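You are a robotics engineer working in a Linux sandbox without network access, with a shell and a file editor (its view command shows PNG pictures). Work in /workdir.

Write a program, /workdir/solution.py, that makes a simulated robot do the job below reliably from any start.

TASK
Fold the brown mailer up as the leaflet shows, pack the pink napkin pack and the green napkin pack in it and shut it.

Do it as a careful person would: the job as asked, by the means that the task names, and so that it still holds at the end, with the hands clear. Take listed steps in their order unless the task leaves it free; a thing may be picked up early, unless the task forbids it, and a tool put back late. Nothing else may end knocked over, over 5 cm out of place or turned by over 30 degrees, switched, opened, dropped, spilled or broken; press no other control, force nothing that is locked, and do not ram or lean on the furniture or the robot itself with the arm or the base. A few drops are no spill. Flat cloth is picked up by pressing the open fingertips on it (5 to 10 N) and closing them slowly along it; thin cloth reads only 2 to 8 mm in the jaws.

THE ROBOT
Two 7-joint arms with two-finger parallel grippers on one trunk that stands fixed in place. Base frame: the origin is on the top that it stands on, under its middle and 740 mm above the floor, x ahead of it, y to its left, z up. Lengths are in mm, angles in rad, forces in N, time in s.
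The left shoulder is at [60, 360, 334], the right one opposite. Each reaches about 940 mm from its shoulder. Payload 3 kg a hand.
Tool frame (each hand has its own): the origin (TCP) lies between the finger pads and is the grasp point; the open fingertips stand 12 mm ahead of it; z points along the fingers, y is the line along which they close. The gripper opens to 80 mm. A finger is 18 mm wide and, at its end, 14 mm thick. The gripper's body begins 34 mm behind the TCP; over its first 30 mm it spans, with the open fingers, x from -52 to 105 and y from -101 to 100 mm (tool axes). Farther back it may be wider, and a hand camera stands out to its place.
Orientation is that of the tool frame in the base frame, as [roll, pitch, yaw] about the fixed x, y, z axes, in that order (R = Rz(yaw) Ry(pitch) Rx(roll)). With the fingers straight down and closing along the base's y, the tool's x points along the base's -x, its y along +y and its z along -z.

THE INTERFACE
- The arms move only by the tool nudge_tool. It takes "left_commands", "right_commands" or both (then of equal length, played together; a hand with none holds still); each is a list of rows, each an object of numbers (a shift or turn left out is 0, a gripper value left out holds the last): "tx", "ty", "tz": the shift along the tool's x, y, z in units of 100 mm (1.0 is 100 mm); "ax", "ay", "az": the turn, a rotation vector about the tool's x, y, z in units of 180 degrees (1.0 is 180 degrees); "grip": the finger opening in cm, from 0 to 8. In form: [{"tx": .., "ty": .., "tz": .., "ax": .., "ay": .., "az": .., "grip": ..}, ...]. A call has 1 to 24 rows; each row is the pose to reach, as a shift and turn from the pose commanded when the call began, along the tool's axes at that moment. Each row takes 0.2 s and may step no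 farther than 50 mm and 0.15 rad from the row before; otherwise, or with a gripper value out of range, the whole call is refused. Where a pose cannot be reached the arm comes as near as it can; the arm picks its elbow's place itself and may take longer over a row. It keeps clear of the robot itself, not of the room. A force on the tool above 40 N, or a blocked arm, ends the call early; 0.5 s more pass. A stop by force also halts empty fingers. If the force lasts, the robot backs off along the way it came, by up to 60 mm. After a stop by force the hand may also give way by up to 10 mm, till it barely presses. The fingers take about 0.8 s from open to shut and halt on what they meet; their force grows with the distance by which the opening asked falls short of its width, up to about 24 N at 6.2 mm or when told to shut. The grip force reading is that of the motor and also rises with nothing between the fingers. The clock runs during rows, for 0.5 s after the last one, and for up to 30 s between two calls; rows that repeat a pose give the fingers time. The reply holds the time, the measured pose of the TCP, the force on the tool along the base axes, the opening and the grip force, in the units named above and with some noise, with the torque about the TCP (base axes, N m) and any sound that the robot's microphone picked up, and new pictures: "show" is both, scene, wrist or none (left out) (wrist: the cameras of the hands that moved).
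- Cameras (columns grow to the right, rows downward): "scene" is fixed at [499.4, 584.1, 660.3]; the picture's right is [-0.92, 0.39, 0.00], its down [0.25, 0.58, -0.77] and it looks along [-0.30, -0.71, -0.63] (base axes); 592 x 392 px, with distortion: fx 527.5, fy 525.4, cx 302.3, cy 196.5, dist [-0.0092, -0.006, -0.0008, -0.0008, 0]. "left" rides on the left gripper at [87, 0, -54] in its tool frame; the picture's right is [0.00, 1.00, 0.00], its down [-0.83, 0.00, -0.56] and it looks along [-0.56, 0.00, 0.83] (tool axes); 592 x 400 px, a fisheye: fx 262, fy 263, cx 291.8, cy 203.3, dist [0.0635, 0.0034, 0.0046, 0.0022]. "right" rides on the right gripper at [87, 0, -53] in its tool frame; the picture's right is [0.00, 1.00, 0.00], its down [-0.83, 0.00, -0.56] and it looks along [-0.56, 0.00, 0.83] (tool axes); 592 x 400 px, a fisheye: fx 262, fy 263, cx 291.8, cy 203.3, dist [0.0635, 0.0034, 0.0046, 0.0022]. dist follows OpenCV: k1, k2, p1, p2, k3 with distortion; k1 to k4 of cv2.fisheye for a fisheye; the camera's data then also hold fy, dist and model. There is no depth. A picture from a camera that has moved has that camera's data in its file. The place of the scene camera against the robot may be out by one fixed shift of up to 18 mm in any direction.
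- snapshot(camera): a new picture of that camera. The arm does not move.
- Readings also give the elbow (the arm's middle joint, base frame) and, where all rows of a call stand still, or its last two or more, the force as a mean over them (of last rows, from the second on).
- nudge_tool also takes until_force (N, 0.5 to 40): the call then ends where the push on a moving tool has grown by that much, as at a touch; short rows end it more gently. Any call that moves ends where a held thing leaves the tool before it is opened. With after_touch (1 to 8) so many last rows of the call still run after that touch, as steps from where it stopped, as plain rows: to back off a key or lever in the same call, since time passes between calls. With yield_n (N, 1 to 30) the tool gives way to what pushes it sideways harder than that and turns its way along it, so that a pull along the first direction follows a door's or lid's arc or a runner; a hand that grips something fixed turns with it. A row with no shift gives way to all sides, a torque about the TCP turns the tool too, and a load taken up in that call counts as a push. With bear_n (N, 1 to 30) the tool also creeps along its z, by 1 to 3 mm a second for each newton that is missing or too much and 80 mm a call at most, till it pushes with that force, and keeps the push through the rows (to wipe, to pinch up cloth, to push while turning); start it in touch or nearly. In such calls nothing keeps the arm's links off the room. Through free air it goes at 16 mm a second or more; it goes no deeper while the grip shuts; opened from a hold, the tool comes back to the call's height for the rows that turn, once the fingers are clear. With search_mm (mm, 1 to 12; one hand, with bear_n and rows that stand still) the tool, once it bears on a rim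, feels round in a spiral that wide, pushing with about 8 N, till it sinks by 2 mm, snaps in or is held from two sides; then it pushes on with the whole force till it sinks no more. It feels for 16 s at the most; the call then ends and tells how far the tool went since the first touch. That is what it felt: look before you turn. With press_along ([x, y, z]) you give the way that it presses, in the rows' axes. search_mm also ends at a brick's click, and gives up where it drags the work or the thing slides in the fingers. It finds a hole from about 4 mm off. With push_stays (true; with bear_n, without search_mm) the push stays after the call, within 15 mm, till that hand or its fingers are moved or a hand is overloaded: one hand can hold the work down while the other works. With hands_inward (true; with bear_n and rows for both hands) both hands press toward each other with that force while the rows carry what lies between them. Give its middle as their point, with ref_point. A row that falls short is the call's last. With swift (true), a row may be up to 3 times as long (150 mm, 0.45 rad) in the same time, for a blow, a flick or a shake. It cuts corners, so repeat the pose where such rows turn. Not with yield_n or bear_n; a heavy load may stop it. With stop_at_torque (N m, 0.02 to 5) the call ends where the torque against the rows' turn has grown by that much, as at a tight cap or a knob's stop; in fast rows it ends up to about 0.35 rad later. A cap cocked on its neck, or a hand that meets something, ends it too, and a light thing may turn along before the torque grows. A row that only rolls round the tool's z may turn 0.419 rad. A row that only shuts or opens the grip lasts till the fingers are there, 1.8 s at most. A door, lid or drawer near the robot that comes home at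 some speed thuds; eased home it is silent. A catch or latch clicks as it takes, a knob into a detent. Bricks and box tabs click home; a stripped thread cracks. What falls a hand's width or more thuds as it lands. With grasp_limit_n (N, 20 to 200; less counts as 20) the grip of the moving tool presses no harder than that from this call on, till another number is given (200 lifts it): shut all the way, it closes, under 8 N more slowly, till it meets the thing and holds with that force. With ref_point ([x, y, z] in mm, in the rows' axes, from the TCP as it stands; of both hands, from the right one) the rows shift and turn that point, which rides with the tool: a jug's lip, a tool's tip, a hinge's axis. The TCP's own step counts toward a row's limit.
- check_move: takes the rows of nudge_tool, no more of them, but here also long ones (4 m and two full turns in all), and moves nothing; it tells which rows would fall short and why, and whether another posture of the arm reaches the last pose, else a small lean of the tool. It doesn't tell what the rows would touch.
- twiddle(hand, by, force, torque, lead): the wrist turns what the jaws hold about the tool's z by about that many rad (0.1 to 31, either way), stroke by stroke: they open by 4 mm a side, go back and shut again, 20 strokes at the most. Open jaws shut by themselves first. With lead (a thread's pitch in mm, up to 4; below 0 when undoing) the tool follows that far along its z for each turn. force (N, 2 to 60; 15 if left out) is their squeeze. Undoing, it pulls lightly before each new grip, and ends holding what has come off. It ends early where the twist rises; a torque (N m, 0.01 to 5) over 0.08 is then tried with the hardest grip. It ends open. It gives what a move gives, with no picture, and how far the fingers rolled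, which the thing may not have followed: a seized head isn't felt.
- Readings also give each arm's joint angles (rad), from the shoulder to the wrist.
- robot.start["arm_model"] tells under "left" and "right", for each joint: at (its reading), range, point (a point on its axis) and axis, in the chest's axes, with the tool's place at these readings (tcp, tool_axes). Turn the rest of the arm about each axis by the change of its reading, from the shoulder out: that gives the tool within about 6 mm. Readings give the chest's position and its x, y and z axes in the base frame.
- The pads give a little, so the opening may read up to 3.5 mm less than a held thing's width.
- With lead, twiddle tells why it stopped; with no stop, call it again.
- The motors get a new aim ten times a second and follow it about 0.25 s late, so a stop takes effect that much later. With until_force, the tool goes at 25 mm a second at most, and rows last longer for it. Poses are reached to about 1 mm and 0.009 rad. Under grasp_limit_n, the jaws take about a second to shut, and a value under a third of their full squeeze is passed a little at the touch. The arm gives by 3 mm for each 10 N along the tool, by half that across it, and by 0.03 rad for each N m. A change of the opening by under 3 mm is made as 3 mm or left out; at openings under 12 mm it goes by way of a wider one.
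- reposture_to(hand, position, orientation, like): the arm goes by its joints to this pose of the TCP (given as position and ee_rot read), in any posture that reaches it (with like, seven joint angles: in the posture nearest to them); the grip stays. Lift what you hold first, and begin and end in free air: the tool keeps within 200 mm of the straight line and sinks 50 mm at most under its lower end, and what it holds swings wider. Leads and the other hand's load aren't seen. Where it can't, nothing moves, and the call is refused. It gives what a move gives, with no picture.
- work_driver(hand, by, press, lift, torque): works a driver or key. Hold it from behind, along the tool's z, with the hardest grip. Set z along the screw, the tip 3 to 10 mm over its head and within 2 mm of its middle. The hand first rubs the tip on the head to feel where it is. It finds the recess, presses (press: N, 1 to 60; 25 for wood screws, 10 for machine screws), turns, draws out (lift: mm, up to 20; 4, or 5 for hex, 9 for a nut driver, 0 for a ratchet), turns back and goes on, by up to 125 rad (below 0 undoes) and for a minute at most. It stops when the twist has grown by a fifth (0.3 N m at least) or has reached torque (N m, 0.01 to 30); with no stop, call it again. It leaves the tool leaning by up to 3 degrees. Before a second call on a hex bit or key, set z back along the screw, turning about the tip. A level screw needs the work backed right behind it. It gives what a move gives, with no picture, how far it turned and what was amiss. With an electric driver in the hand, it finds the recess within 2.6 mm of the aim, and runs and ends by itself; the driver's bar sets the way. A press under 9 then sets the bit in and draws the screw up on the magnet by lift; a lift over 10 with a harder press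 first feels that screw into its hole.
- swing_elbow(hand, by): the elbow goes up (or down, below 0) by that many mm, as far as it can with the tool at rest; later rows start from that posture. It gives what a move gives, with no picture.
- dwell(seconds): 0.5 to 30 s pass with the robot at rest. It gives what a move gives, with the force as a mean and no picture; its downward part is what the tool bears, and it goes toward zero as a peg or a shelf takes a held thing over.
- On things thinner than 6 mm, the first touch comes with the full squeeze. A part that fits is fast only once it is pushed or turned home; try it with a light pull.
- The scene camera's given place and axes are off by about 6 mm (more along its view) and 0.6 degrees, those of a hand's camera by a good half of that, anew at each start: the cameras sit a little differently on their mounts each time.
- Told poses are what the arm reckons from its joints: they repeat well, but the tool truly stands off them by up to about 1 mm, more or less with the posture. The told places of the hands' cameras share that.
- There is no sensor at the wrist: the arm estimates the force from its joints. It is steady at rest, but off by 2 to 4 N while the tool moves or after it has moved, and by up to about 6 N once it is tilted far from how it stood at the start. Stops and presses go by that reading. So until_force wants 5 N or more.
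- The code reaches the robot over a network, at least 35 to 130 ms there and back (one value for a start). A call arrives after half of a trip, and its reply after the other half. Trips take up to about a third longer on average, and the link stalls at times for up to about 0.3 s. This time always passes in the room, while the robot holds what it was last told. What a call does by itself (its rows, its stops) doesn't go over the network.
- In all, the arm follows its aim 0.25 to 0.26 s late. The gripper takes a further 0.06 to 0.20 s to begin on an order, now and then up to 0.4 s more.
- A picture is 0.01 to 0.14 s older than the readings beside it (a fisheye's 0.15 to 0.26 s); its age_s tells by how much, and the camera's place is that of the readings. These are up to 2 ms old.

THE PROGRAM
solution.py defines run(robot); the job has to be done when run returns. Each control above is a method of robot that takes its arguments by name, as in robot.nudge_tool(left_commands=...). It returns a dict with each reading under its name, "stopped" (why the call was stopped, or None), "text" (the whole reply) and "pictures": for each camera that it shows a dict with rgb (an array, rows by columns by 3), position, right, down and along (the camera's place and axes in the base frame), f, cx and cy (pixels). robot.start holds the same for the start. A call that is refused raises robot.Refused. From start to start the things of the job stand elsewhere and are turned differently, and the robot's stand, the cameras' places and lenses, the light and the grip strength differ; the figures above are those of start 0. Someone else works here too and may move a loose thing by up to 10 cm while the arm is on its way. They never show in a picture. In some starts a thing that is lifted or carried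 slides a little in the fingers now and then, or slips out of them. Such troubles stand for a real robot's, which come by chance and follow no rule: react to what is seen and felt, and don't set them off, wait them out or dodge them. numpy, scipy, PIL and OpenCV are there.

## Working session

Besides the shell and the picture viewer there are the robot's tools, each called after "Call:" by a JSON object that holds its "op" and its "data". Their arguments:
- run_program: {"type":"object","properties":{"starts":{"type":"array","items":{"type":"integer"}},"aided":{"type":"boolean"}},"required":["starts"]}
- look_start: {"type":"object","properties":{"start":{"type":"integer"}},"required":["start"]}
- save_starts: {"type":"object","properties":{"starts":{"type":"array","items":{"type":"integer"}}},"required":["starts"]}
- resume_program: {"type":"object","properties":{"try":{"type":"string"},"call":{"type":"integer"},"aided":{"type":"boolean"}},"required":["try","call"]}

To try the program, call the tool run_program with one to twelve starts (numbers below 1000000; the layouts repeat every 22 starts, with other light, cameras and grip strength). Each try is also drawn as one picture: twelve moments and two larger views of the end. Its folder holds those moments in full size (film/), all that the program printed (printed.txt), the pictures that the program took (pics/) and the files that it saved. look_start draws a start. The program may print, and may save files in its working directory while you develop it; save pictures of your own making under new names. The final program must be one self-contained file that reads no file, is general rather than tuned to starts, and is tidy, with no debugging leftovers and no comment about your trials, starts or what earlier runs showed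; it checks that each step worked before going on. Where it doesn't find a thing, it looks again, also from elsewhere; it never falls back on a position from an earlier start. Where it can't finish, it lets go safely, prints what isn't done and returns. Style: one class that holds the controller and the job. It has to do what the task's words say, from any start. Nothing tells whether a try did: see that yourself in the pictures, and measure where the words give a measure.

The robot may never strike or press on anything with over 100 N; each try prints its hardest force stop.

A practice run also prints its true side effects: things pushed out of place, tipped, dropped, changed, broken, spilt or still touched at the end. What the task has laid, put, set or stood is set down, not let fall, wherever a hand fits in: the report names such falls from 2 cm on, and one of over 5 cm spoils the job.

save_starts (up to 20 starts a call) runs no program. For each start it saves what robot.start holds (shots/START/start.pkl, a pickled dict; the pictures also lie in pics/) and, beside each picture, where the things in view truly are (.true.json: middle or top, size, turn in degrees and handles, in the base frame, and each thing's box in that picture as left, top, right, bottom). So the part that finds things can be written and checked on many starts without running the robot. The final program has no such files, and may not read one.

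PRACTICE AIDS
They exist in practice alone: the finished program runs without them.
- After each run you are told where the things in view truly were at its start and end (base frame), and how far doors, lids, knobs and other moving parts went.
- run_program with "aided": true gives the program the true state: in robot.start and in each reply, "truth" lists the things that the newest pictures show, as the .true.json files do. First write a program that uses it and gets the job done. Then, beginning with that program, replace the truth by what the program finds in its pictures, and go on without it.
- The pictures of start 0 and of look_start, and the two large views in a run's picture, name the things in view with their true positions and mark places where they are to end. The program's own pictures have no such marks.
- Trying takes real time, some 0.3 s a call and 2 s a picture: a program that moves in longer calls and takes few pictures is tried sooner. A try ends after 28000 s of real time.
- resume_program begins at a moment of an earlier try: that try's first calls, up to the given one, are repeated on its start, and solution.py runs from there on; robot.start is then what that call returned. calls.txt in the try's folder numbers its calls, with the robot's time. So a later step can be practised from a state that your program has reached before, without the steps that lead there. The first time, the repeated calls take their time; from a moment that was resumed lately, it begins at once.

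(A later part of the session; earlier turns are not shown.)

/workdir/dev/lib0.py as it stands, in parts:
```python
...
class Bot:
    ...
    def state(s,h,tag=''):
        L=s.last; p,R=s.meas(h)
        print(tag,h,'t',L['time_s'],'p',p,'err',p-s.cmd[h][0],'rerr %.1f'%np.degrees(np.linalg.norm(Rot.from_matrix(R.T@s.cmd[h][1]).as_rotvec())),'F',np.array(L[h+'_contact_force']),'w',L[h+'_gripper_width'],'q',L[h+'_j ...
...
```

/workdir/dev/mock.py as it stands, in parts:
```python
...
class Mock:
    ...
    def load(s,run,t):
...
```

```bash
cd /workdir/runs; grep -v "posture" 041_start8/printed.txt | sed -n 1,62p | cut -c1-150 | grep -v "^[0-9]* \(drag\|down\|rise\|pick\|set_down\|above\)"; cd ../dev; python3 - <<'E'
import pickle
L=pickle.load(open('/workdir/runs/041_start8/state.pkl','rb'))
for r in L:
    s=r['state']
    if 90<=s['n']<=98:
        t=s['truth']['brown mailer']; print(s['n'],r['reading']['time_s'],t['centre'],t['yaw'],t['tilt'],r['reading']['right_position'],r['reading']['left_position'])
E
```

```text
  31 pack pink [199.1 -87.   55.7] err [ 0.1  1.  -1.3] z 8.0 tilt 0
  31 pack green [ 58.6 565.5 109.3] err [-0.4 -0.5  0.3] z 8.0 tilt 0
31 survey [116.1 181.4  68.9] err [0.5 0.3 0.1]  
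table [[-1.0, 0.003, 440.791], [-0.003, -1.0, 445.34], [1.0, -0.003, 299.456], [0.003, 1.0, 847.704]]
== laying the green pack aside: call 31 t45 cpu4
== laying the pink pack aside: call 31 t45 cpu4
pick left pink [199.1 -87.   55.7] [ 0.6  0.2  0.6  2.5 -0.3  0.4 -0.7]
  36 pack pink [200.2 -89.4  56.8] err [ 1.2 -1.4 -0.2] z 8.0 tilt 0
39 grip M+1+0+0  |l F-2,-1,1 w50.4
set down [200. 640.  90.]
  48 pack pink [201.4 639.8  89.8] err [ 1.4 -1.2 -0.2] z 8.0 tilt 0
== raising the front wall: call 48 t79 cpu5
drag [84.4 -0.3]
  52 glance [-0.3 -0.6  0. ] 0.002 0.002 true [-0.1  0.6  0.1]
61 find[0.001] [197.7 182.4  71.3] err [-0.3 -0.4 -0.3]  
  65 glance [-0.1 -2.4 -0.1] 0.004 0.002 true [ 0.3 -0.4 -0.3]
66 raise_wall M-0-0-0  |r F0,-1,1 w80.0
69 push_wall M+0+1-0  |l F-3,-1,0 w54.0
71 push M+2+5+2 fw=134 |l F-3,-6,5 w54.1 e2
73 away M+2+5+2 fw=77 |l F-2,0,-2 w54.0
80 find[0.0] [194.5 185.3  72.6] err [-0.4  0.4  0.4]  
== raising the back wall: call 80 t159 cpu6
haul right [194.5 185.3  72.6] [204.7  62.6 171.3] [215. 120. 270.]
  84 glance [-0.8 -2.1 -0.1] 0.005 0.005 true [-0.5 -0.3  0.4]
85 take_wall M-0+0+0  |r F-0,0,1 w72.0
86 hold M-0+0+0 fw=90 |r F1,-1,0 w2.7
87 grip M-0+0+0  |r F1,-1,-0 w2.7
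90 haul M-55-40-163  |r F-0,-2,0 w2.7
91 leave_wall M-1+1+0 fw=77 |r F-1,2,-0 w71.7
92 leave_wall M-1+1+0  |r F-1,-0,-1 w71.7
FIND FAILED the mailer does not look as it should
105 find[1.0, 21.358, 92.711] [215. 120. 270.] err [414. 198.  43.]  BAD
haul left [ 413. -294.  -47.] [ 314.  -207.   -68.5] [ 215. -120.  -90.]
  109 glance [0.6 0.5 0. ] 22.017 22.467 true [0. 0. 0.]
110 take_wall M+0+0+0  |l F1,1,2 w72.0
111 hold M+0+0+0  |l F1,-2,0 w0.0
112 grip M+0+0+0  |l F1,-2,0 w0.0
Setback (raising the back wall): the card is not between the fingers.
113 let_go M+0+0+0  |l F2,-1,-2 w24.0
FIND FAILED the mailer does not look as it should
123 find[1.0, 4.526, 4.532] [ 413. -294.  -47.] err [0. 0. 0.]  
haul left [ 413. -294.  -47.] [ 314.  -207.   -68.5] [ 215. -120.  -90.]
  127 glance [1.2 1.1 0.1] 21.458 22.815 true [0. 0. 0.]
128 take_wall M+0+0+0  |l F2,-1,-0 w72.3
129 hold M+0+0+0  |l F1,-1,1 w0.0
130 grip M+0+0+0  |l F1,-1,0 w0.0
Setback (raising the back wall): the card is not between the fingers.
90 189.4 [216.0, 121.0, 2.0] -90.0 0 [156.8, 162.3, 39.6] [170.0, 749.4, 342.1]
91 191.9 [216.0, 121.0, 2.0] -90.0 0 [134.5, 162.1, 39.2] [169.9, 749.4, 342.2]
92 193.4 [216.0, 121.0, 2.0] -90.0 0 [116.1, 162.0, 114.4] [169.9, 749.4, 342.1]
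93 197.4 [413.0, -294.0, -738.0] -47.0 0 [170.2, -749.6, 342.5] [170.0, 749.4, 342.2]
94 204.2 [413.0, -294.0, -738.0] -47.0 0 [213.7, 172.1, 378.7] [169.9, 749.4, 342.2]
95 205.5 [413.0, -294.0, -738.0] -47.0 0 [214.2, 172.0, 379.8] [169.9, 749.4, 342.2]
96 206.6 [413.0, -294.0, -738.0] -47.0 0 [214.1, 172.0, 379.7] [169.9, 749.4, 342.2]
97 206.6 [413.0, -294.0, -738.0] -47.0 0 [214.1, 172.0, 379.7] [169.9, 749.4, 342.2]
98 215.4 [413.0, -294.0, -738.0] -47.0 0 [275.5, 199.6, 378.9] [169.9, 749.5, 342.2]
```

View /workdir/runs/041_start8/film.png

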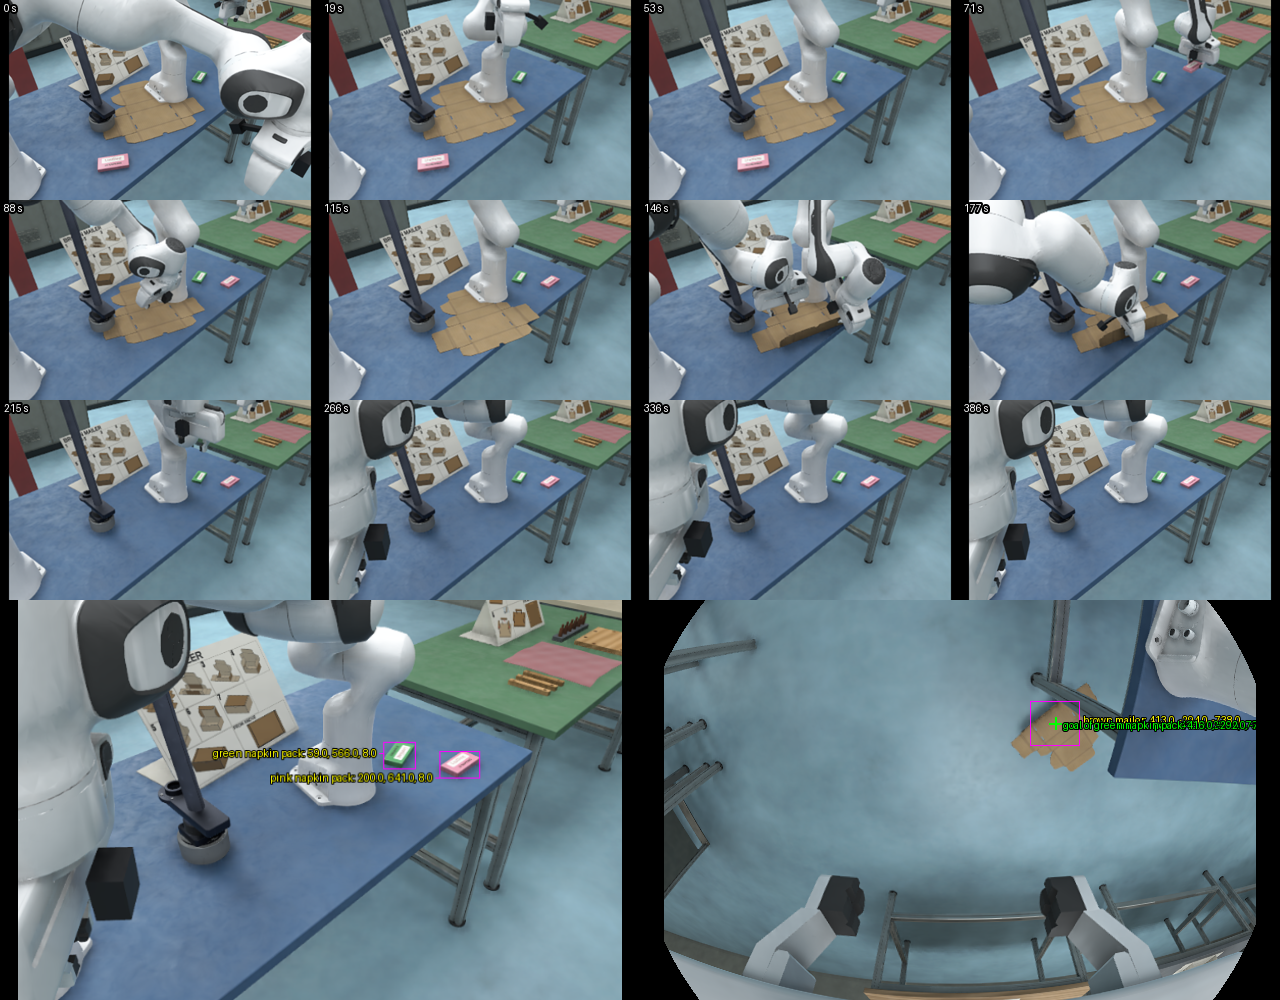

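```bash
cd /workdir/dev; ls; wc -l parts/*; cat mk.sh; cat parts/1_head.py parts/2_arm.py
```

```text
cam.py
ck
dbg.py
e1.py
e10.py
e11.py
e12.py
e13.py
e14.py
e15.py
e16.py
e2.py
e3.py
e4.py
e5.py
e6.py
e7.py
e8.py
e9.py
ed.py
geo.py
kin.py
lib0.py
lock.py
log.pkl
mk.sh
mock.py
mont.py
old
parts
pl.py
rd.py
t1.py
t2.py
t3.py
t4.py
t5.py
t6.py
vt.py
x1.py
x2.py
x3.py
x4.py
x5.py
x6.py
x7.py
x8.py
x9.py
  220 parts/1_head.py
  261 parts/2_arm.py
  134 parts/3_move.py
  307 parts/4_see.py
  176 parts/5_strokes.py
  447 parts/6_job.py
 1545 total
#!/bin/bash
cd /workdir/dev; cat parts/*.py dbg.py $1 > ../solution.py
python3 - $2 $3 >> ../solution.py <<'P'
import sys,pickle,glob,base64,zlib
st=None
if len(sys.argv)>2:
    L=pickle.load(open(glob.glob('/workdir/runs/%s/state.pkl'%(sys.argv[1] if '_' in sys.argv[1] else sys.argv[1]+'_*'))[0],'rb')); st=[r['state'] for r in L if r['state']['n']==int(sys.argv[2])][-1]
print('STATE=%r'%(st and base64.b64encode(zlib.compress(pickle.dumps(st)))))
P
"""Fold a roll-end mailer, pack two napkin packs in it and shut it, with two arms.

Lengths are in mm, joint angles in rad and all other angles in degrees. Poses are 4 x 4
matrices. The mailer's frame lies under the middle of its base, y towards the lid, z up.
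A stroke is a list of legs, and a leg is a list of (tool pose, finger opening).
"""
import itertools

import cv2
import numpy as np
from scipy.ndimage import map_coordinates
from scipy.optimize import least_squares
from scipy.sparse.csgraph import dijkstra
from scipy.spatial.transform import Rotation

HANDS = ("left", "right")
OTHER = {"left": "right", "right": "left"}
SIDES = {"left": -1, "right": 1}
UP = np.array([0.0, 0.0, 1.0])
EYE = np.eye(4)
FLIP_X = np.diag([-1.0, 1, 1, 1])
FLIP_Y = np.diag([1.0, -1, 1, 1])


def unit(vector):
    vector = np.asarray(vector, float)
    return vector / np.linalg.norm(vector, axis=-1, keepdims=True)


def cos_sin(angle):
    return np.cos(np.radians(angle)), np.sin(np.radians(angle))


def pose(point=(0, 0, 0), turn=(0, 0, 0)):
    """The pose with this origin and rotation vector."""
    result = np.eye(4)
    result[:3, :3] = cv2.Rodrigues(np.radians(np.array(turn, float)))[0]
    result[:3, 3] = point
    return result


def about(point, turn):
    """A turn about an axis through a point."""
    return pose(point, turn) @ pose(np.negative(point))


def lying(place):
    """Poses on the table for places (..., 3) given as x, y and yaw."""
    place = np.asarray(place, float)
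    cos, sin = cos_sin(place[..., 2])
    result = np.tile(EYE, place.shape[:-1] + (1, 1))
    result[..., 0, 0] = result[..., 1, 1] = cos
    result[..., 1, 0], result[..., 0, 1] = sin, -sin
    result[..., :2, 3] = place[..., :2]
    return result


def carry(frame, points):
    """Points (n, 3) of one or more frames, in the frames' parent."""
    return points @ frame[..., :3, :3].swapaxes(-1, -2) + frame[..., None, :3, 3]


def grid(*axes):
    return np.array(list(itertools.product(*axes)), float)


def wrap(angle):
    return (angle + 180) % 360 - 180


def tool(tip, along, camera):
    """The tool pose with the middle of the fingertips at tip."""
    along = unit(along)
    camera = unit(camera - along * (along @ camera))
    result = np.eye(4)
    result[:3] = np.column_stack([camera, np.cross(along, camera), along, tip - 12 * along])
    return result


def jaws(point, lean, toward, camera, across=0):
    """A hand that closes along toward and leans that way; point lies across from its tips' middle."""
    toward = np.array([*toward, 0.0])
    cos, sin = cos_sin(lean)
    tip = np.asarray(point) - across * (cos * toward - sin * UP)
    return tool(tip, -sin * toward - cos * UP, camera * np.cross(toward, UP))


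def tipped(point, lean, toward):
    """A hand that has its camera on the side toward and leans that way."""
    toward = np.array([*toward, 0.0])
    cos, sin = cos_sin(lean)
    return tool(np.asarray(point, float), -sin * toward - cos * UP, toward)


def shifted(leg, x=0, y=0, z=0, gap=None):
    """A leg of one pose: the last pose of leg, shifted."""
    return [(pose((x, y, z)) @ leg[-1][0], leg[-1][1] if gap is None else gap)]


def mirrored(stroke, side):
    """A stroke written for the mailer's right side, on the given side."""
    return [[(FLIP_X @ aim @ FLIP_Y if side < 0 else aim, gap) for aim, gap in leg] for leg in stroke]


def distance(first, second):
    """The shift and the turn between two poses."""
    cos = (np.trace(first[:3, :3].T @ second[:3, :3]) - 1) / 2
    return np.linalg.norm(second[:3, 3] - first[:3, 3]), np.degrees(np.arccos(np.clip(cos, -1, 1)))


def between(first, second, step, turn):
    """Evenly spaced poses after first, up to second."""
    count = int(max(1, np.ceil(np.max(np.divide(distance(first, second), (step, turn))))))
    swing = Rotation.from_matrix(first[:3, :3].T @ second[:3, :3]).as_rotvec(degrees=True)
    shift = second[:3, 3] - first[:3, 3]
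    return [pose(shift * share) @ first @ pose(turn=swing * share)
            for share in np.arange(1, count + 1) / count]


# The right arm (the left one is its mirror image): joints, and balls that stand for its links.
SHOULDER = np.array([60.0, -360.0, 0.0])
LOWEST = np.array([-2.862, -1.728, -2.862, 0.105, -2.862, -0.576, -3.648])
HIGHEST = np.array([2.862, 1.728, 2.862, 3.037, 2.862, 3.124, 2.077])
JOINT_SIGN = np.array([1.0, 1, 1, -1, 1, -1, 1])
JOINT_ZERO = np.array([0, 0, 0, 0, 0, np.pi, np.pi / 4])
LINKS = [pose(turn=(twist, 0, 0)) @ pose((length, 0, offset)) for length, twist, offset in (
    (0, 0, 334), (0, -90, 0), (0, 90, 316), (82.5, 90, 0), (-82.5, -90, 384), (0, 90, 0), (88, 90, 0))]
FLANGE = pose((0, 0, 207.2), (0, 0, 135))
BALLS = np.array([  # link, x, y, z, radius
    (0, 0, 0, 30, 80), (0, 0, 0, 110, 62), (0, -90, 0, 20, 85),
    (1, 0, 0, -150, 57), (1, 0, -40, -75, 62), (1, 0, -75, 0, 66),
    (2, 0, 0, 0, 60), (2, 0, 0, 75, 66), (2, 0, -75, 40, 62), (2, 0, -170, 0, 57),
    (3, 0, 0, -90, 57), (3, 41, 30, -45, 62), (3, 82, 60, 0, 64),
    (4, 0, 0, 60, 64), (4, -41, 55, 30, 62), (4, -82, 115, 0, 57),
    (5, 0, 10, -215, 57), (5, 0, 45, -165, 44), (5, 0, 76, -120, 35), (5, 0, 95, -70, 38),
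    (5, 0, 70, 0, 54), (5, 0, 97, -5, 50),
    (6, 0, 0, 5, 57), (6, 44, 15, 0, 54), (6, 88, -15, 0, 50), (6, 88, 45, 0, 51),
    (7, 0, 0, 78, 49), (7, 55, 55, 84, 24),
    (8, 0, 0, -70, 38), (8, 0, 36, -70, 38), (8, 0, -36, -70, 38), (8, 0, 70, -58, 34),
    (8, 0, -70, -58, 34), (8, 0, 72, -80, 34), (8, 0, -72, -80, 34), (8, -40, 0, -70, 26),
    (8, 94, 0, -70, 21), (8, 62, 0, -84, 15), (8, 0, 0, -10, 24),
    (8, 0, 45, -8, 22), (8, 0, -45, -8, 22)], float)
BALL_LINK, BALL_RADIUS = BALLS[:, 0].astype(int), BALLS[:, 4]
BALL_CENTRE = np.column_stack([BALLS[:, 1:4], np.ones(len(BALLS))])
ROOT, OUTER, WRIST, HAND = BALL_LINK <= 2, BALL_LINK >= 3, BALL_LINK >= 5, BALL_LINK == 8
SWIVELS = (0, -0.35, 0.35, -0.7, 0.7, -1.1, 1.1)
HOME = tipped((170, -750, 330), 0, (-1, 0))
LENS = np.array([87.0, 0.0, -54.0])  # a hand's camera, in the tool's frame
AMPLE = 22  # a clearance that needs no bettering
TALLEST = 270  # nothing on the table is taller
JUT = 20  # a fingertip gets under card that juts this far over the table's edge
INLAND = [(0, 0, 55)]  # the middle of the folded mailer keeps this far from the table's edge

# Obstacles are boxes: frame, lowest corner, highest corner.
POST = [(EYE, (-44, -44, 0), (44, 44, 80)), (EYE, (-100, -32, 75), (55, 32, 110)),
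        (EYE, (-20, -20, 0), (20, 20, 1000))]
ARM_FEET = [(EYE, (-95, y - 90, 0), (135, y + 90, 300)) for y in (-360, 360)]

# The mailer's blank: for each panel its parent, a point and the axis of its crease, and its outline.
CARD = 3.0
PANELS = {
    "base": (None, None, None, [(-98.2, -59), (98.2, -59), (98.2, 59), (-98.2, 59)]),
    "front wall": ("base", (0, -59), (-1, 0), [(-94.8, -116.7), (94.8, -116.7), (94.8, -59), (-94.8, -59)]),
    "back wall": ("base", (0, 59), (1, 0), [(-94.8, 59), (94.8, 59), (94.8, 117.7), (-94.8, 117.7)]),
    "lid": ("back wall", (0, 117.7), (1, 0), [(-86, 117.7), (86, 117.7), (86, 232.3), (-86, 232.3)]),
    "tuck": ("lid", (0, 232.3), (1, 0), [(80.5, 232.3), (80.5, 264), (75, 278), (61, 283.3),
                                         (-61, 283.3), (-75, 278), (-80.5, 264), (-80.5, 232.3)])}
EAR = [(94.8, 61.5), (145, 61.5), (148, 64.5), (148, 98), (124, 112), (94.8, 114)]
SIDE_PANELS = {
    "front ear": ("front wall", [(x, -y) for x, y in EAR]),
    "back ear": ("back wall", EAR),
    "outer wall": ("base", [(98.2, -59.3), (157.3, -59.3), (157.3, 59.3), (98.2, 59.3)]),
    "wall top": ("{} outer wall", [(157.3, -55), (164.2, -55), (164.2, 55), (157.3, 55)]),
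    "inner wall": ("{} wall top", [(164.2, -55), (219.5, -52.5), (219.5, 52.5), (164.2, 55)]),
    "wing": ("lid", [(86, 121), (98, 125), (113, 136), (126, 152), (134.5, 168), (134.5, 206), (86, 224)])}
PANELS.update({
    f"{side} {name}": (parent.format(side), (sign * outline[0][0], 0), (0, -sign),
                       [(sign * x, y) for x, y in outline])
    for side, sign in SIDES.items() for name, (parent, outline) in SIDE_PANELS.items()})
LID, TUCK = 114.6, 51.7  # their lengths
SET = 0.595  # the share of its widest fold that a crease keeps
WING_SET = 83  # a wing folded less than this lands on the side wall
PACK = np.array([105.0, 52.0, 16.0])
COLOURS = ("pink", "green")

# The kinds of pixels, and their tints: log(red / green) and log(blue / green), less the table's.
UNSEEN, TABLE, FLOOR, WHITE, BROWN, PINK, GREEN = range(7)
TINTS = np.array([(0, 0), (0.04, -0.175), (0.19, -0.23), (0.39, -0.5), (0.48, -0.13), (-0.12, -0.45)], np.float32)
ROOM = (TABLE, FLOOR)
FRINGE = 0.8  # a thing's colour spreads by so many pixels past its edge
GOOD_MATCH, FAIR_MATCH = 0.012, 0.06  # shares of a silhouette that a picture may belie
OVERVIEWS = ((70, -600), 180, -4, 450), ((260, -150), 180, 6, 480)  # target, bearing, tilt, distance
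CELL = 2  # the map of the table's plane
MAP = np.stack(np.meshgrid(np.arange(-600, 900, CELL), np.arange(-1100, 1100, CELL), 0, indexing="ij"), -1)[:, :, 0]


class Setback(Exception):
    """A step did not go as it should."""


class MailerJob:
    """The controller and the job."""

    def __init__(self, robot):
        self.robot = robot
        self.reading = dict(robot.start)
        self.aim = {hand: self.measured(hand) for hand in HANDS}
        self.place = None
        self.angles = dict.fromkeys(PANELS, 0.0)
        self.packs = {}
        self.carried = None
        self.blank_rings = np.array([self.rings(outline, CARD) for *_, outline in PANELS.values()])
        self.table_tints = {}
        self.mounts = dict.fromkeys(HANDS, EYE)
        # Until it has been surveyed, the table counts as endless and as covered with tall things.
        self.table = np.array([(1.0, 0.0, 9999.0)])
        self.clutter = np.full(MAP.shape[:2], -999.0)
        self.seen_angles = dict(self.angles)
        self.packed = {}

    # ---------------------------------------------------------------- the arms' model

    @staticmethod
    def link_frames(joints):
        """The frames of the right arm's links and tool for postures (..., 7)."""
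        angle = joints * JOINT_SIGN + JOINT_ZERO
        frames = np.empty(joints.shape[:-1] + (9, 4, 4))
        frames[..., 0, :, :] = pose(SHOULDER)
        for index, link in enumerate(LINKS):
            parent = frames[..., index, :, :]
            frame = (parent.reshape(-1, 4) @ link).reshape(parent.shape)
            cos, sin = np.cos(angle[..., index, None]), np.sin(angle[..., index, None])
            frames[..., index + 1, :, 0] = frame[..., 0] * cos + frame[..., 1] * sin
            frames[..., index + 1, :, 1] = frame[..., 1] * cos - frame[..., 0] * sin
            frames[..., index + 1, :, 2:] = frame[..., 2:]
        frames[..., 8, :, :] = frames[..., 7, :, :] @ FLANGE
        return frames

    @staticmethod
    def as_right(hand, frame):
        return FLIP_Y @ frame @ FLIP_Y if hand == "left" else frame

    def follow(self, hand, joints, goal, rounds=3, free=np.ones(7)):
        """The postures that the arm takes on its way to goal, and by how much they miss it."""
        goal = self.as_right(hand, goal)
        for done in range(rounds + 1):
            frames = self.link_frames(joints)
            tcp = frames[..., 8, :, :]
            shift = goal[..., :3, 3] - tcp[..., :3, 3]
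            if done == rounds:
                askew = np.abs(tcp[..., :3, :3] - goal[..., :3, :3]).max((-1, -2))
                return joints, np.linalg.norm(shift, axis=-1) + 100 * askew
            turn = np.cross(tcp[..., :3, :3], goal[..., :3, :3], axis=-2).sum(-1) / 2
            axes = frames[..., 1:8, :3, 2] * (JOINT_SIGN * free)[:, None]
            arms = tcp[..., None, :3, 3] - frames[..., 1:8, :3, 3]
            effect = np.concatenate([np.cross(axes, arms) / 1000, axes], -1)
            wanted = np.concatenate([shift / 1000, turn], -1)[..., None]
            step = (effect @ np.linalg.solve(effect.swapaxes(-1, -2) @ effect + 3e-5 * np.eye(6), wanted))[..., 0]
            joints = joints + step / np.maximum(1, 2 * np.abs(step).max(-1, keepdims=True))

    def posture(self, hand, goal, swivel):
        """Elbow-up postures for goal, with the upper arm rolled by swivel."""
        own = self.as_right(hand, goal)
        wrist = own[..., :3, 3] - 207 * own[..., :3, 2] - SHOULDER
        reach = np.hypot(wrist[..., 0], wrist[..., 1])
        joints = np.zeros(np.broadcast(reach, swivel).shape + (7,))
        joints[..., 1] = np.clip((reach - 480) / 350, -0.7, 1.2)
        joints[..., 0] = np.arctan2(wrist[..., 1], wrist[..., 0]) - 0.9 * np.asarray(swivel)
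        joints[..., 2] = swivel
        joints[..., 3] = np.clip(3.7 - reach / 340, 0.8, 2.8)
        joints[..., 5] = np.pi - joints[..., 1] - joints[..., 3]
        axes = self.link_frames(joints)[..., 8, :3, :3].swapaxes(-1, -2) @ own[..., :3, :3]
        joints[..., 6] = np.arctan2(axes[..., 1, 0] - axes[..., 0, 1], axes[..., 0, 0] + axes[..., 1, 1])
        return self.unwound(self.follow(hand, joints, goal, 9, np.arange(7) != 2)[0])

    @staticmethod
    def unwound(joints):
        middle = (LOWEST[6] + HIGHEST[6]) / 2
        joints[..., 6] = middle + np.radians(wrap(np.degrees(joints[..., 6] - middle)))
        return joints

    def joints(self, hand):
        return np.array(self.reading[f"{hand}_joint angles"], float)

    def balls(self, hand, joints):
        frames = self.link_frames(joints)[..., BALL_LINK, :3, :]
        return np.einsum("...kij,kj->...ki", frames, BALL_CENTRE) * (1, SIDES[hand], 1)

    @staticmethod
    def ball_gaps(first, second, first_radius=BALL_RADIUS, second_radius=BALL_RADIUS):
        squares = ((first ** 2).sum(-1)[..., None] + (second ** 2).sum(-1)[..., None, :]
                   - 2 * first @ second.swapaxes(-1, -2))
        return np.sqrt(np.maximum(squares, 0)) - first_radius[:, None] - second_radius

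    @staticmethod
    def box_gap(points, radius, boxes):
        """The least distance of balls (..., n, 3) from the boxes; below 0 inside."""
        least = np.full(points.shape[:-2], 999.0)
        for frame, low, high in boxes:
            local = (points - frame[..., None, :3, 3]) @ frame[..., :3, :3]
            out = np.maximum(np.subtract(low, local), local - high)
            gap = np.linalg.norm(np.maximum(out, 0), axis=-1) + np.minimum(out.max(-1), 0) - radius
            least = np.minimum(least, gap.min(-1, initial=999))
        return least

    def table_gap(self, balls, which):
        balls = balls[..., which, :]
        return (np.hypot(np.minimum(self.on_table(balls), 0), np.maximum(balls[..., 2], 0)) - BALL_RADIUS[which]).min(-1)

    def clutter_gap(self, points, radius):
        """The least distance of balls (..., n, 3) from what else stands on the table."""
        cell = np.clip((points[..., :2] - MAP[0, 0, :2]) / CELL, 0, np.subtract(MAP.shape[:2], 1)).astype(int)
        beside, above = self.clutter[cell[..., 0], cell[..., 1]], points[..., 2] - TALLEST
        inside = np.minimum(np.maximum(beside, above), 0)
        return (np.hypot(np.maximum(beside, 0), np.maximum(above, 0)) + inside - radius).min(-1)

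    def clearance(self, joints, balls):
        """How far postures keep from their joints' ends, themselves, the table and the furniture."""
        arm = OUTER & ~HAND
        own = self.ball_gaps(balls[..., WRIST, :], balls[..., ROOT, :], BALL_RADIUS[WRIST], BALL_RADIUS[ROOT])
        return np.min([400 * np.minimum(joints - LOWEST, HIGHEST - joints).min(-1), own.min((-1, -2)),
                       self.table_gap(balls, arm),
                       self.box_gap(balls[..., OUTER, :], BALL_RADIUS[OUTER], POST),
                       self.clutter_gap(balls[..., OUTER, :], BALL_RADIUS[OUTER])], 0)

    def apart(self, first, second):
        """The distance between the arms; a stroke itself keeps the two hands apart."""
        return (self.ball_gaps(first, second) + 60 * np.outer(HAND, HAND)).min((-1, -2))

    # ---------------------------------------------------------------- the mailer's model

    @staticmethod
    def panel_frames(angles):
        """For each panel, what takes it from the flat blank to its place in the mailer's frame."""
        frames = {None: EYE}
        for name, (parent, point, axis, _) in PANELS.items():
            fold = about((*point, CARD / 2), np.array([*axis, 0]) * angles[name]) if parent else EYE
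            frames[name] = frames[parent] @ fold
        return frames

    def outlines(self, angles, step=30):
        """Points round each panel, in the mailer's frame."""
        frames, points = self.panel_frames(angles), {}
        for name, (*_, outline) in PANELS.items():
            corners = np.array([(x, y, CARD / 2) for x, y in outline])
            points[name] = carry(frames[name], np.vstack([
                np.linspace(start, end, int(np.linalg.norm(end - start) / step) + 1, endpoint=False)
                for start, end in zip(corners, np.roll(corners, -1, 0))]))
        return points

    def card_boxes(self, frame, shrink=0):
        """Boxes round the panels that stand up."""
        return [(frame, points.min(0) + shrink, points.max(0) - shrink)
                for points in self.outlines(self.angles).values() if points[:, 2].max() > 20]

    def pack_boxes(self, but=None):
        return [(lying(place), PACK * (-0.5, -0.5, 0), PACK * (0.5, 0.5, 1))
                for colour, place in self.packs.items() if colour != but]

    def on_table(self, points):
        """How far points (..., 2 or 3) lie inside the table's edges."""
        return (self.table[:, 2] - points[..., :2] @ self.table[:, :2].T).min(-1)

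    def room(self, places):
        """How much room the mailer has at these places, and how safely it lies on the table."""
        frames = lying(places)
        points = np.vstack(list(self.outlines(self.angles).values()))
        weight = carry(frames, points.mean(0)[None])[..., 0, :]
        standing = carry(frames, points[points[:, 2] > 8])
        return np.min([self.on_table(weight) - 10, self.on_table(frames[..., :3, 3]) - 10,
                       self.clutter_gap(carry(frames, points), 0),
                       self.box_gap(carry(frames, points), 0, self.pack_boxes()),
                       self.box_gap(standing, 0, POST + ARM_FEET)], 0)

    # ---------------------------------------------------------------- planning

    @staticmethod
    def landmarks(stroke):
        """Enough poses along a stroke to plan it by."""
        kept = [stroke[0][0][0]]
        for leg in stroke:
            aims = [kept[-1]] + [aim for aim, _ in leg]
            for aim in [aim for pair in zip(aims, aims[1:]) for aim in between(*pair, 25, 7)]:
                if np.max(np.divide(distance(kept[-1], aim), (45, 13))) > 1:
                    kept.append(aim)
            if np.max(np.divide(distance(kept[-1], aims[-1]), (10, 3))) > 1:
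                kept.append(aims[-1])
        return np.array(kept)

    def sweep(self, hand, paths, frames, joints=None):
        """Clearance, first posture and balls for tool paths (n, k, 4, 4), for each swivel."""
        if joints is None:
            joints = self.posture(hand, paths[:, None, 0], SWIVELS)
        first, swept, least = joints, [], 999
        arm, boxes = OUTER & ~HAND, self.card_boxes(EYE)
        for index in range(paths.shape[1]):
            joints, miss = self.follow(hand, joints, paths[:, None, index])
            balls = self.balls(hand, joints)
            card = [(frames[:, None, min(index, frames.shape[1] - 1)], low, high) for _, low, high in boxes]
            least = np.minimum(least, np.min([
                self.clearance(joints, balls), np.where(miss > 3, -miss, 999),
                self.box_gap(balls[..., arm, :], BALL_RADIUS[arm], card) + 12], 0))
            swept.append(balls)
        return least, first, np.stack(swept, 2)

    def solo_sweep(self, hand, paths, frames, joints=None):
        """A sweep while the other arm rests."""
        least, first, swept = self.sweep(hand, paths, frames, joints)
        return np.minimum(least, self.apart(swept, self.balls(OTHER[hand], self.home_posture())).min(-1)), first, swept

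    def options(self, hand, frames, ways):
        """Sweeps of all ways to make a stroke, as (clearance, way, first posture, balls)."""
        found = []
        for way in ways:
            least, first, swept = self.sweep(hand, frames[:, None] @ self.landmarks(way), frames[:, None])
            least = np.minimum(least, 1.5 * AMPLE) - 2 * np.abs(SWIVELS)
            found += [(least[:, index], way, first[:, index], swept[:, index]) for index in range(len(SWIVELS))]
        return found

    def plan(self, frames, task):
        """The clearance that a task leaves at each frame, and the best choices at the first one.

        A task is the working hand, the ways to make each of its strokes, the ways in which the
        other hand may hold the mailer meanwhile (none: it rests), and the points of the mailer
        that have to lie so far inside the table's edge (below 0: outside), each as x, y and how far.
        """
        hand, strokes, holds, _ = task
        work = [self.options(hand, frames, ways) for ways in strokes]
        resting = self.balls(OTHER[hand], self.home_posture())
        holders = self.options(OTHER[hand], frames, holds) or [
            (np.full(len(frames), 999.0), None, [None], np.tile(resting, (len(frames), 1, 1, 1)))]
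        best, chosen = np.full(len(frames), -999.0), None
        for least, hold, hold_posture, hold_balls in holders:
            least, choice = np.minimum(least, self.jut(frames, task)), [(hold, hold_posture[0])]
            for options in work:
                top, pick = np.full(len(frames), -999.0), None
                for own, way, posture, balls in options:
                    value = np.minimum(own, least)
                    live = value > np.maximum(top, best)
                    if live.any():
                        gap = self.apart(balls[live], hold_balls[live, -1:]).min(1)
                        value[live] = np.minimum(value[live], gap)
                        if live[0] and value[0] > top[0]:
                            pick = (way, posture[0])
                        top[live] = np.maximum(top[live], value[live])
                least = np.minimum(least, top)
                choice.append(pick)
            if least[0] > best[0]:
                chosen = choice
            best = np.maximum(best, least)
        return best, chosen

    def jut(self, frames, task):
        """By how much a task's points lie farther inside the table's edge than they must, or outside."""
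        points = np.reshape(task[3], (-1, 3))
        spare = np.sign(points[:, 2]) * (self.on_table(carry(frames, points * (1, 1, 0))) - points[:, 2])
        return spare.min(1, initial=2 * AMPLE)

    def grasp_plan(self, hand, colour, leans):
        """The clearance, stroke and first posture of the best way, however odd, to take up a pack."""
        frame, mailer = lying(self.packs[colour]), lying(self.place)
        boxes = self.card_boxes(mailer)
        best = (-999, None, None)
        for lean, end in itertools.product(leans, (1, -1)):
            stroke = self.pick_stroke(end, lean)
            path = frame @ self.landmarks(stroke)
            seeds = np.tile(self.posture(hand, path[0], 0), (75, 1))
            swing, seeds[:, 2], seeds[:, 4] = grid((-1.1, 0, 1.1), (-1.1, -0.5, 0, 0.5, 1.1), (-2.2, -1, 0, 1, 2.2)).T
            seeds[:, 0] += swing
            seeds[:, 3] = np.minimum(seeds[:, 3], 2.8)
            seeds = self.unwound(self.follow(hand, seeds, path[0], 20)[0])
            least, _, swept = self.solo_sweep(hand, path[None], mailer[None, None], seeds[None])
            least = np.minimum(least[0], self.box_gap(swept[0][..., HAND, :], BALL_RADIUS[HAND], boxes).min(-1) + 10)
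            score = np.minimum(least, 1.5 * AMPLE) - np.abs(seeds[:, [2, 4]]) @ (2, 3) - abs(lean) / 3
            if least[score.argmax()] > 0 and score.max() > best[0]:
                best = (score.max(), stroke, seeds[score.argmax()])
        return best

    def home_posture(self):
        return self.posture("right", HOME, 0)
```

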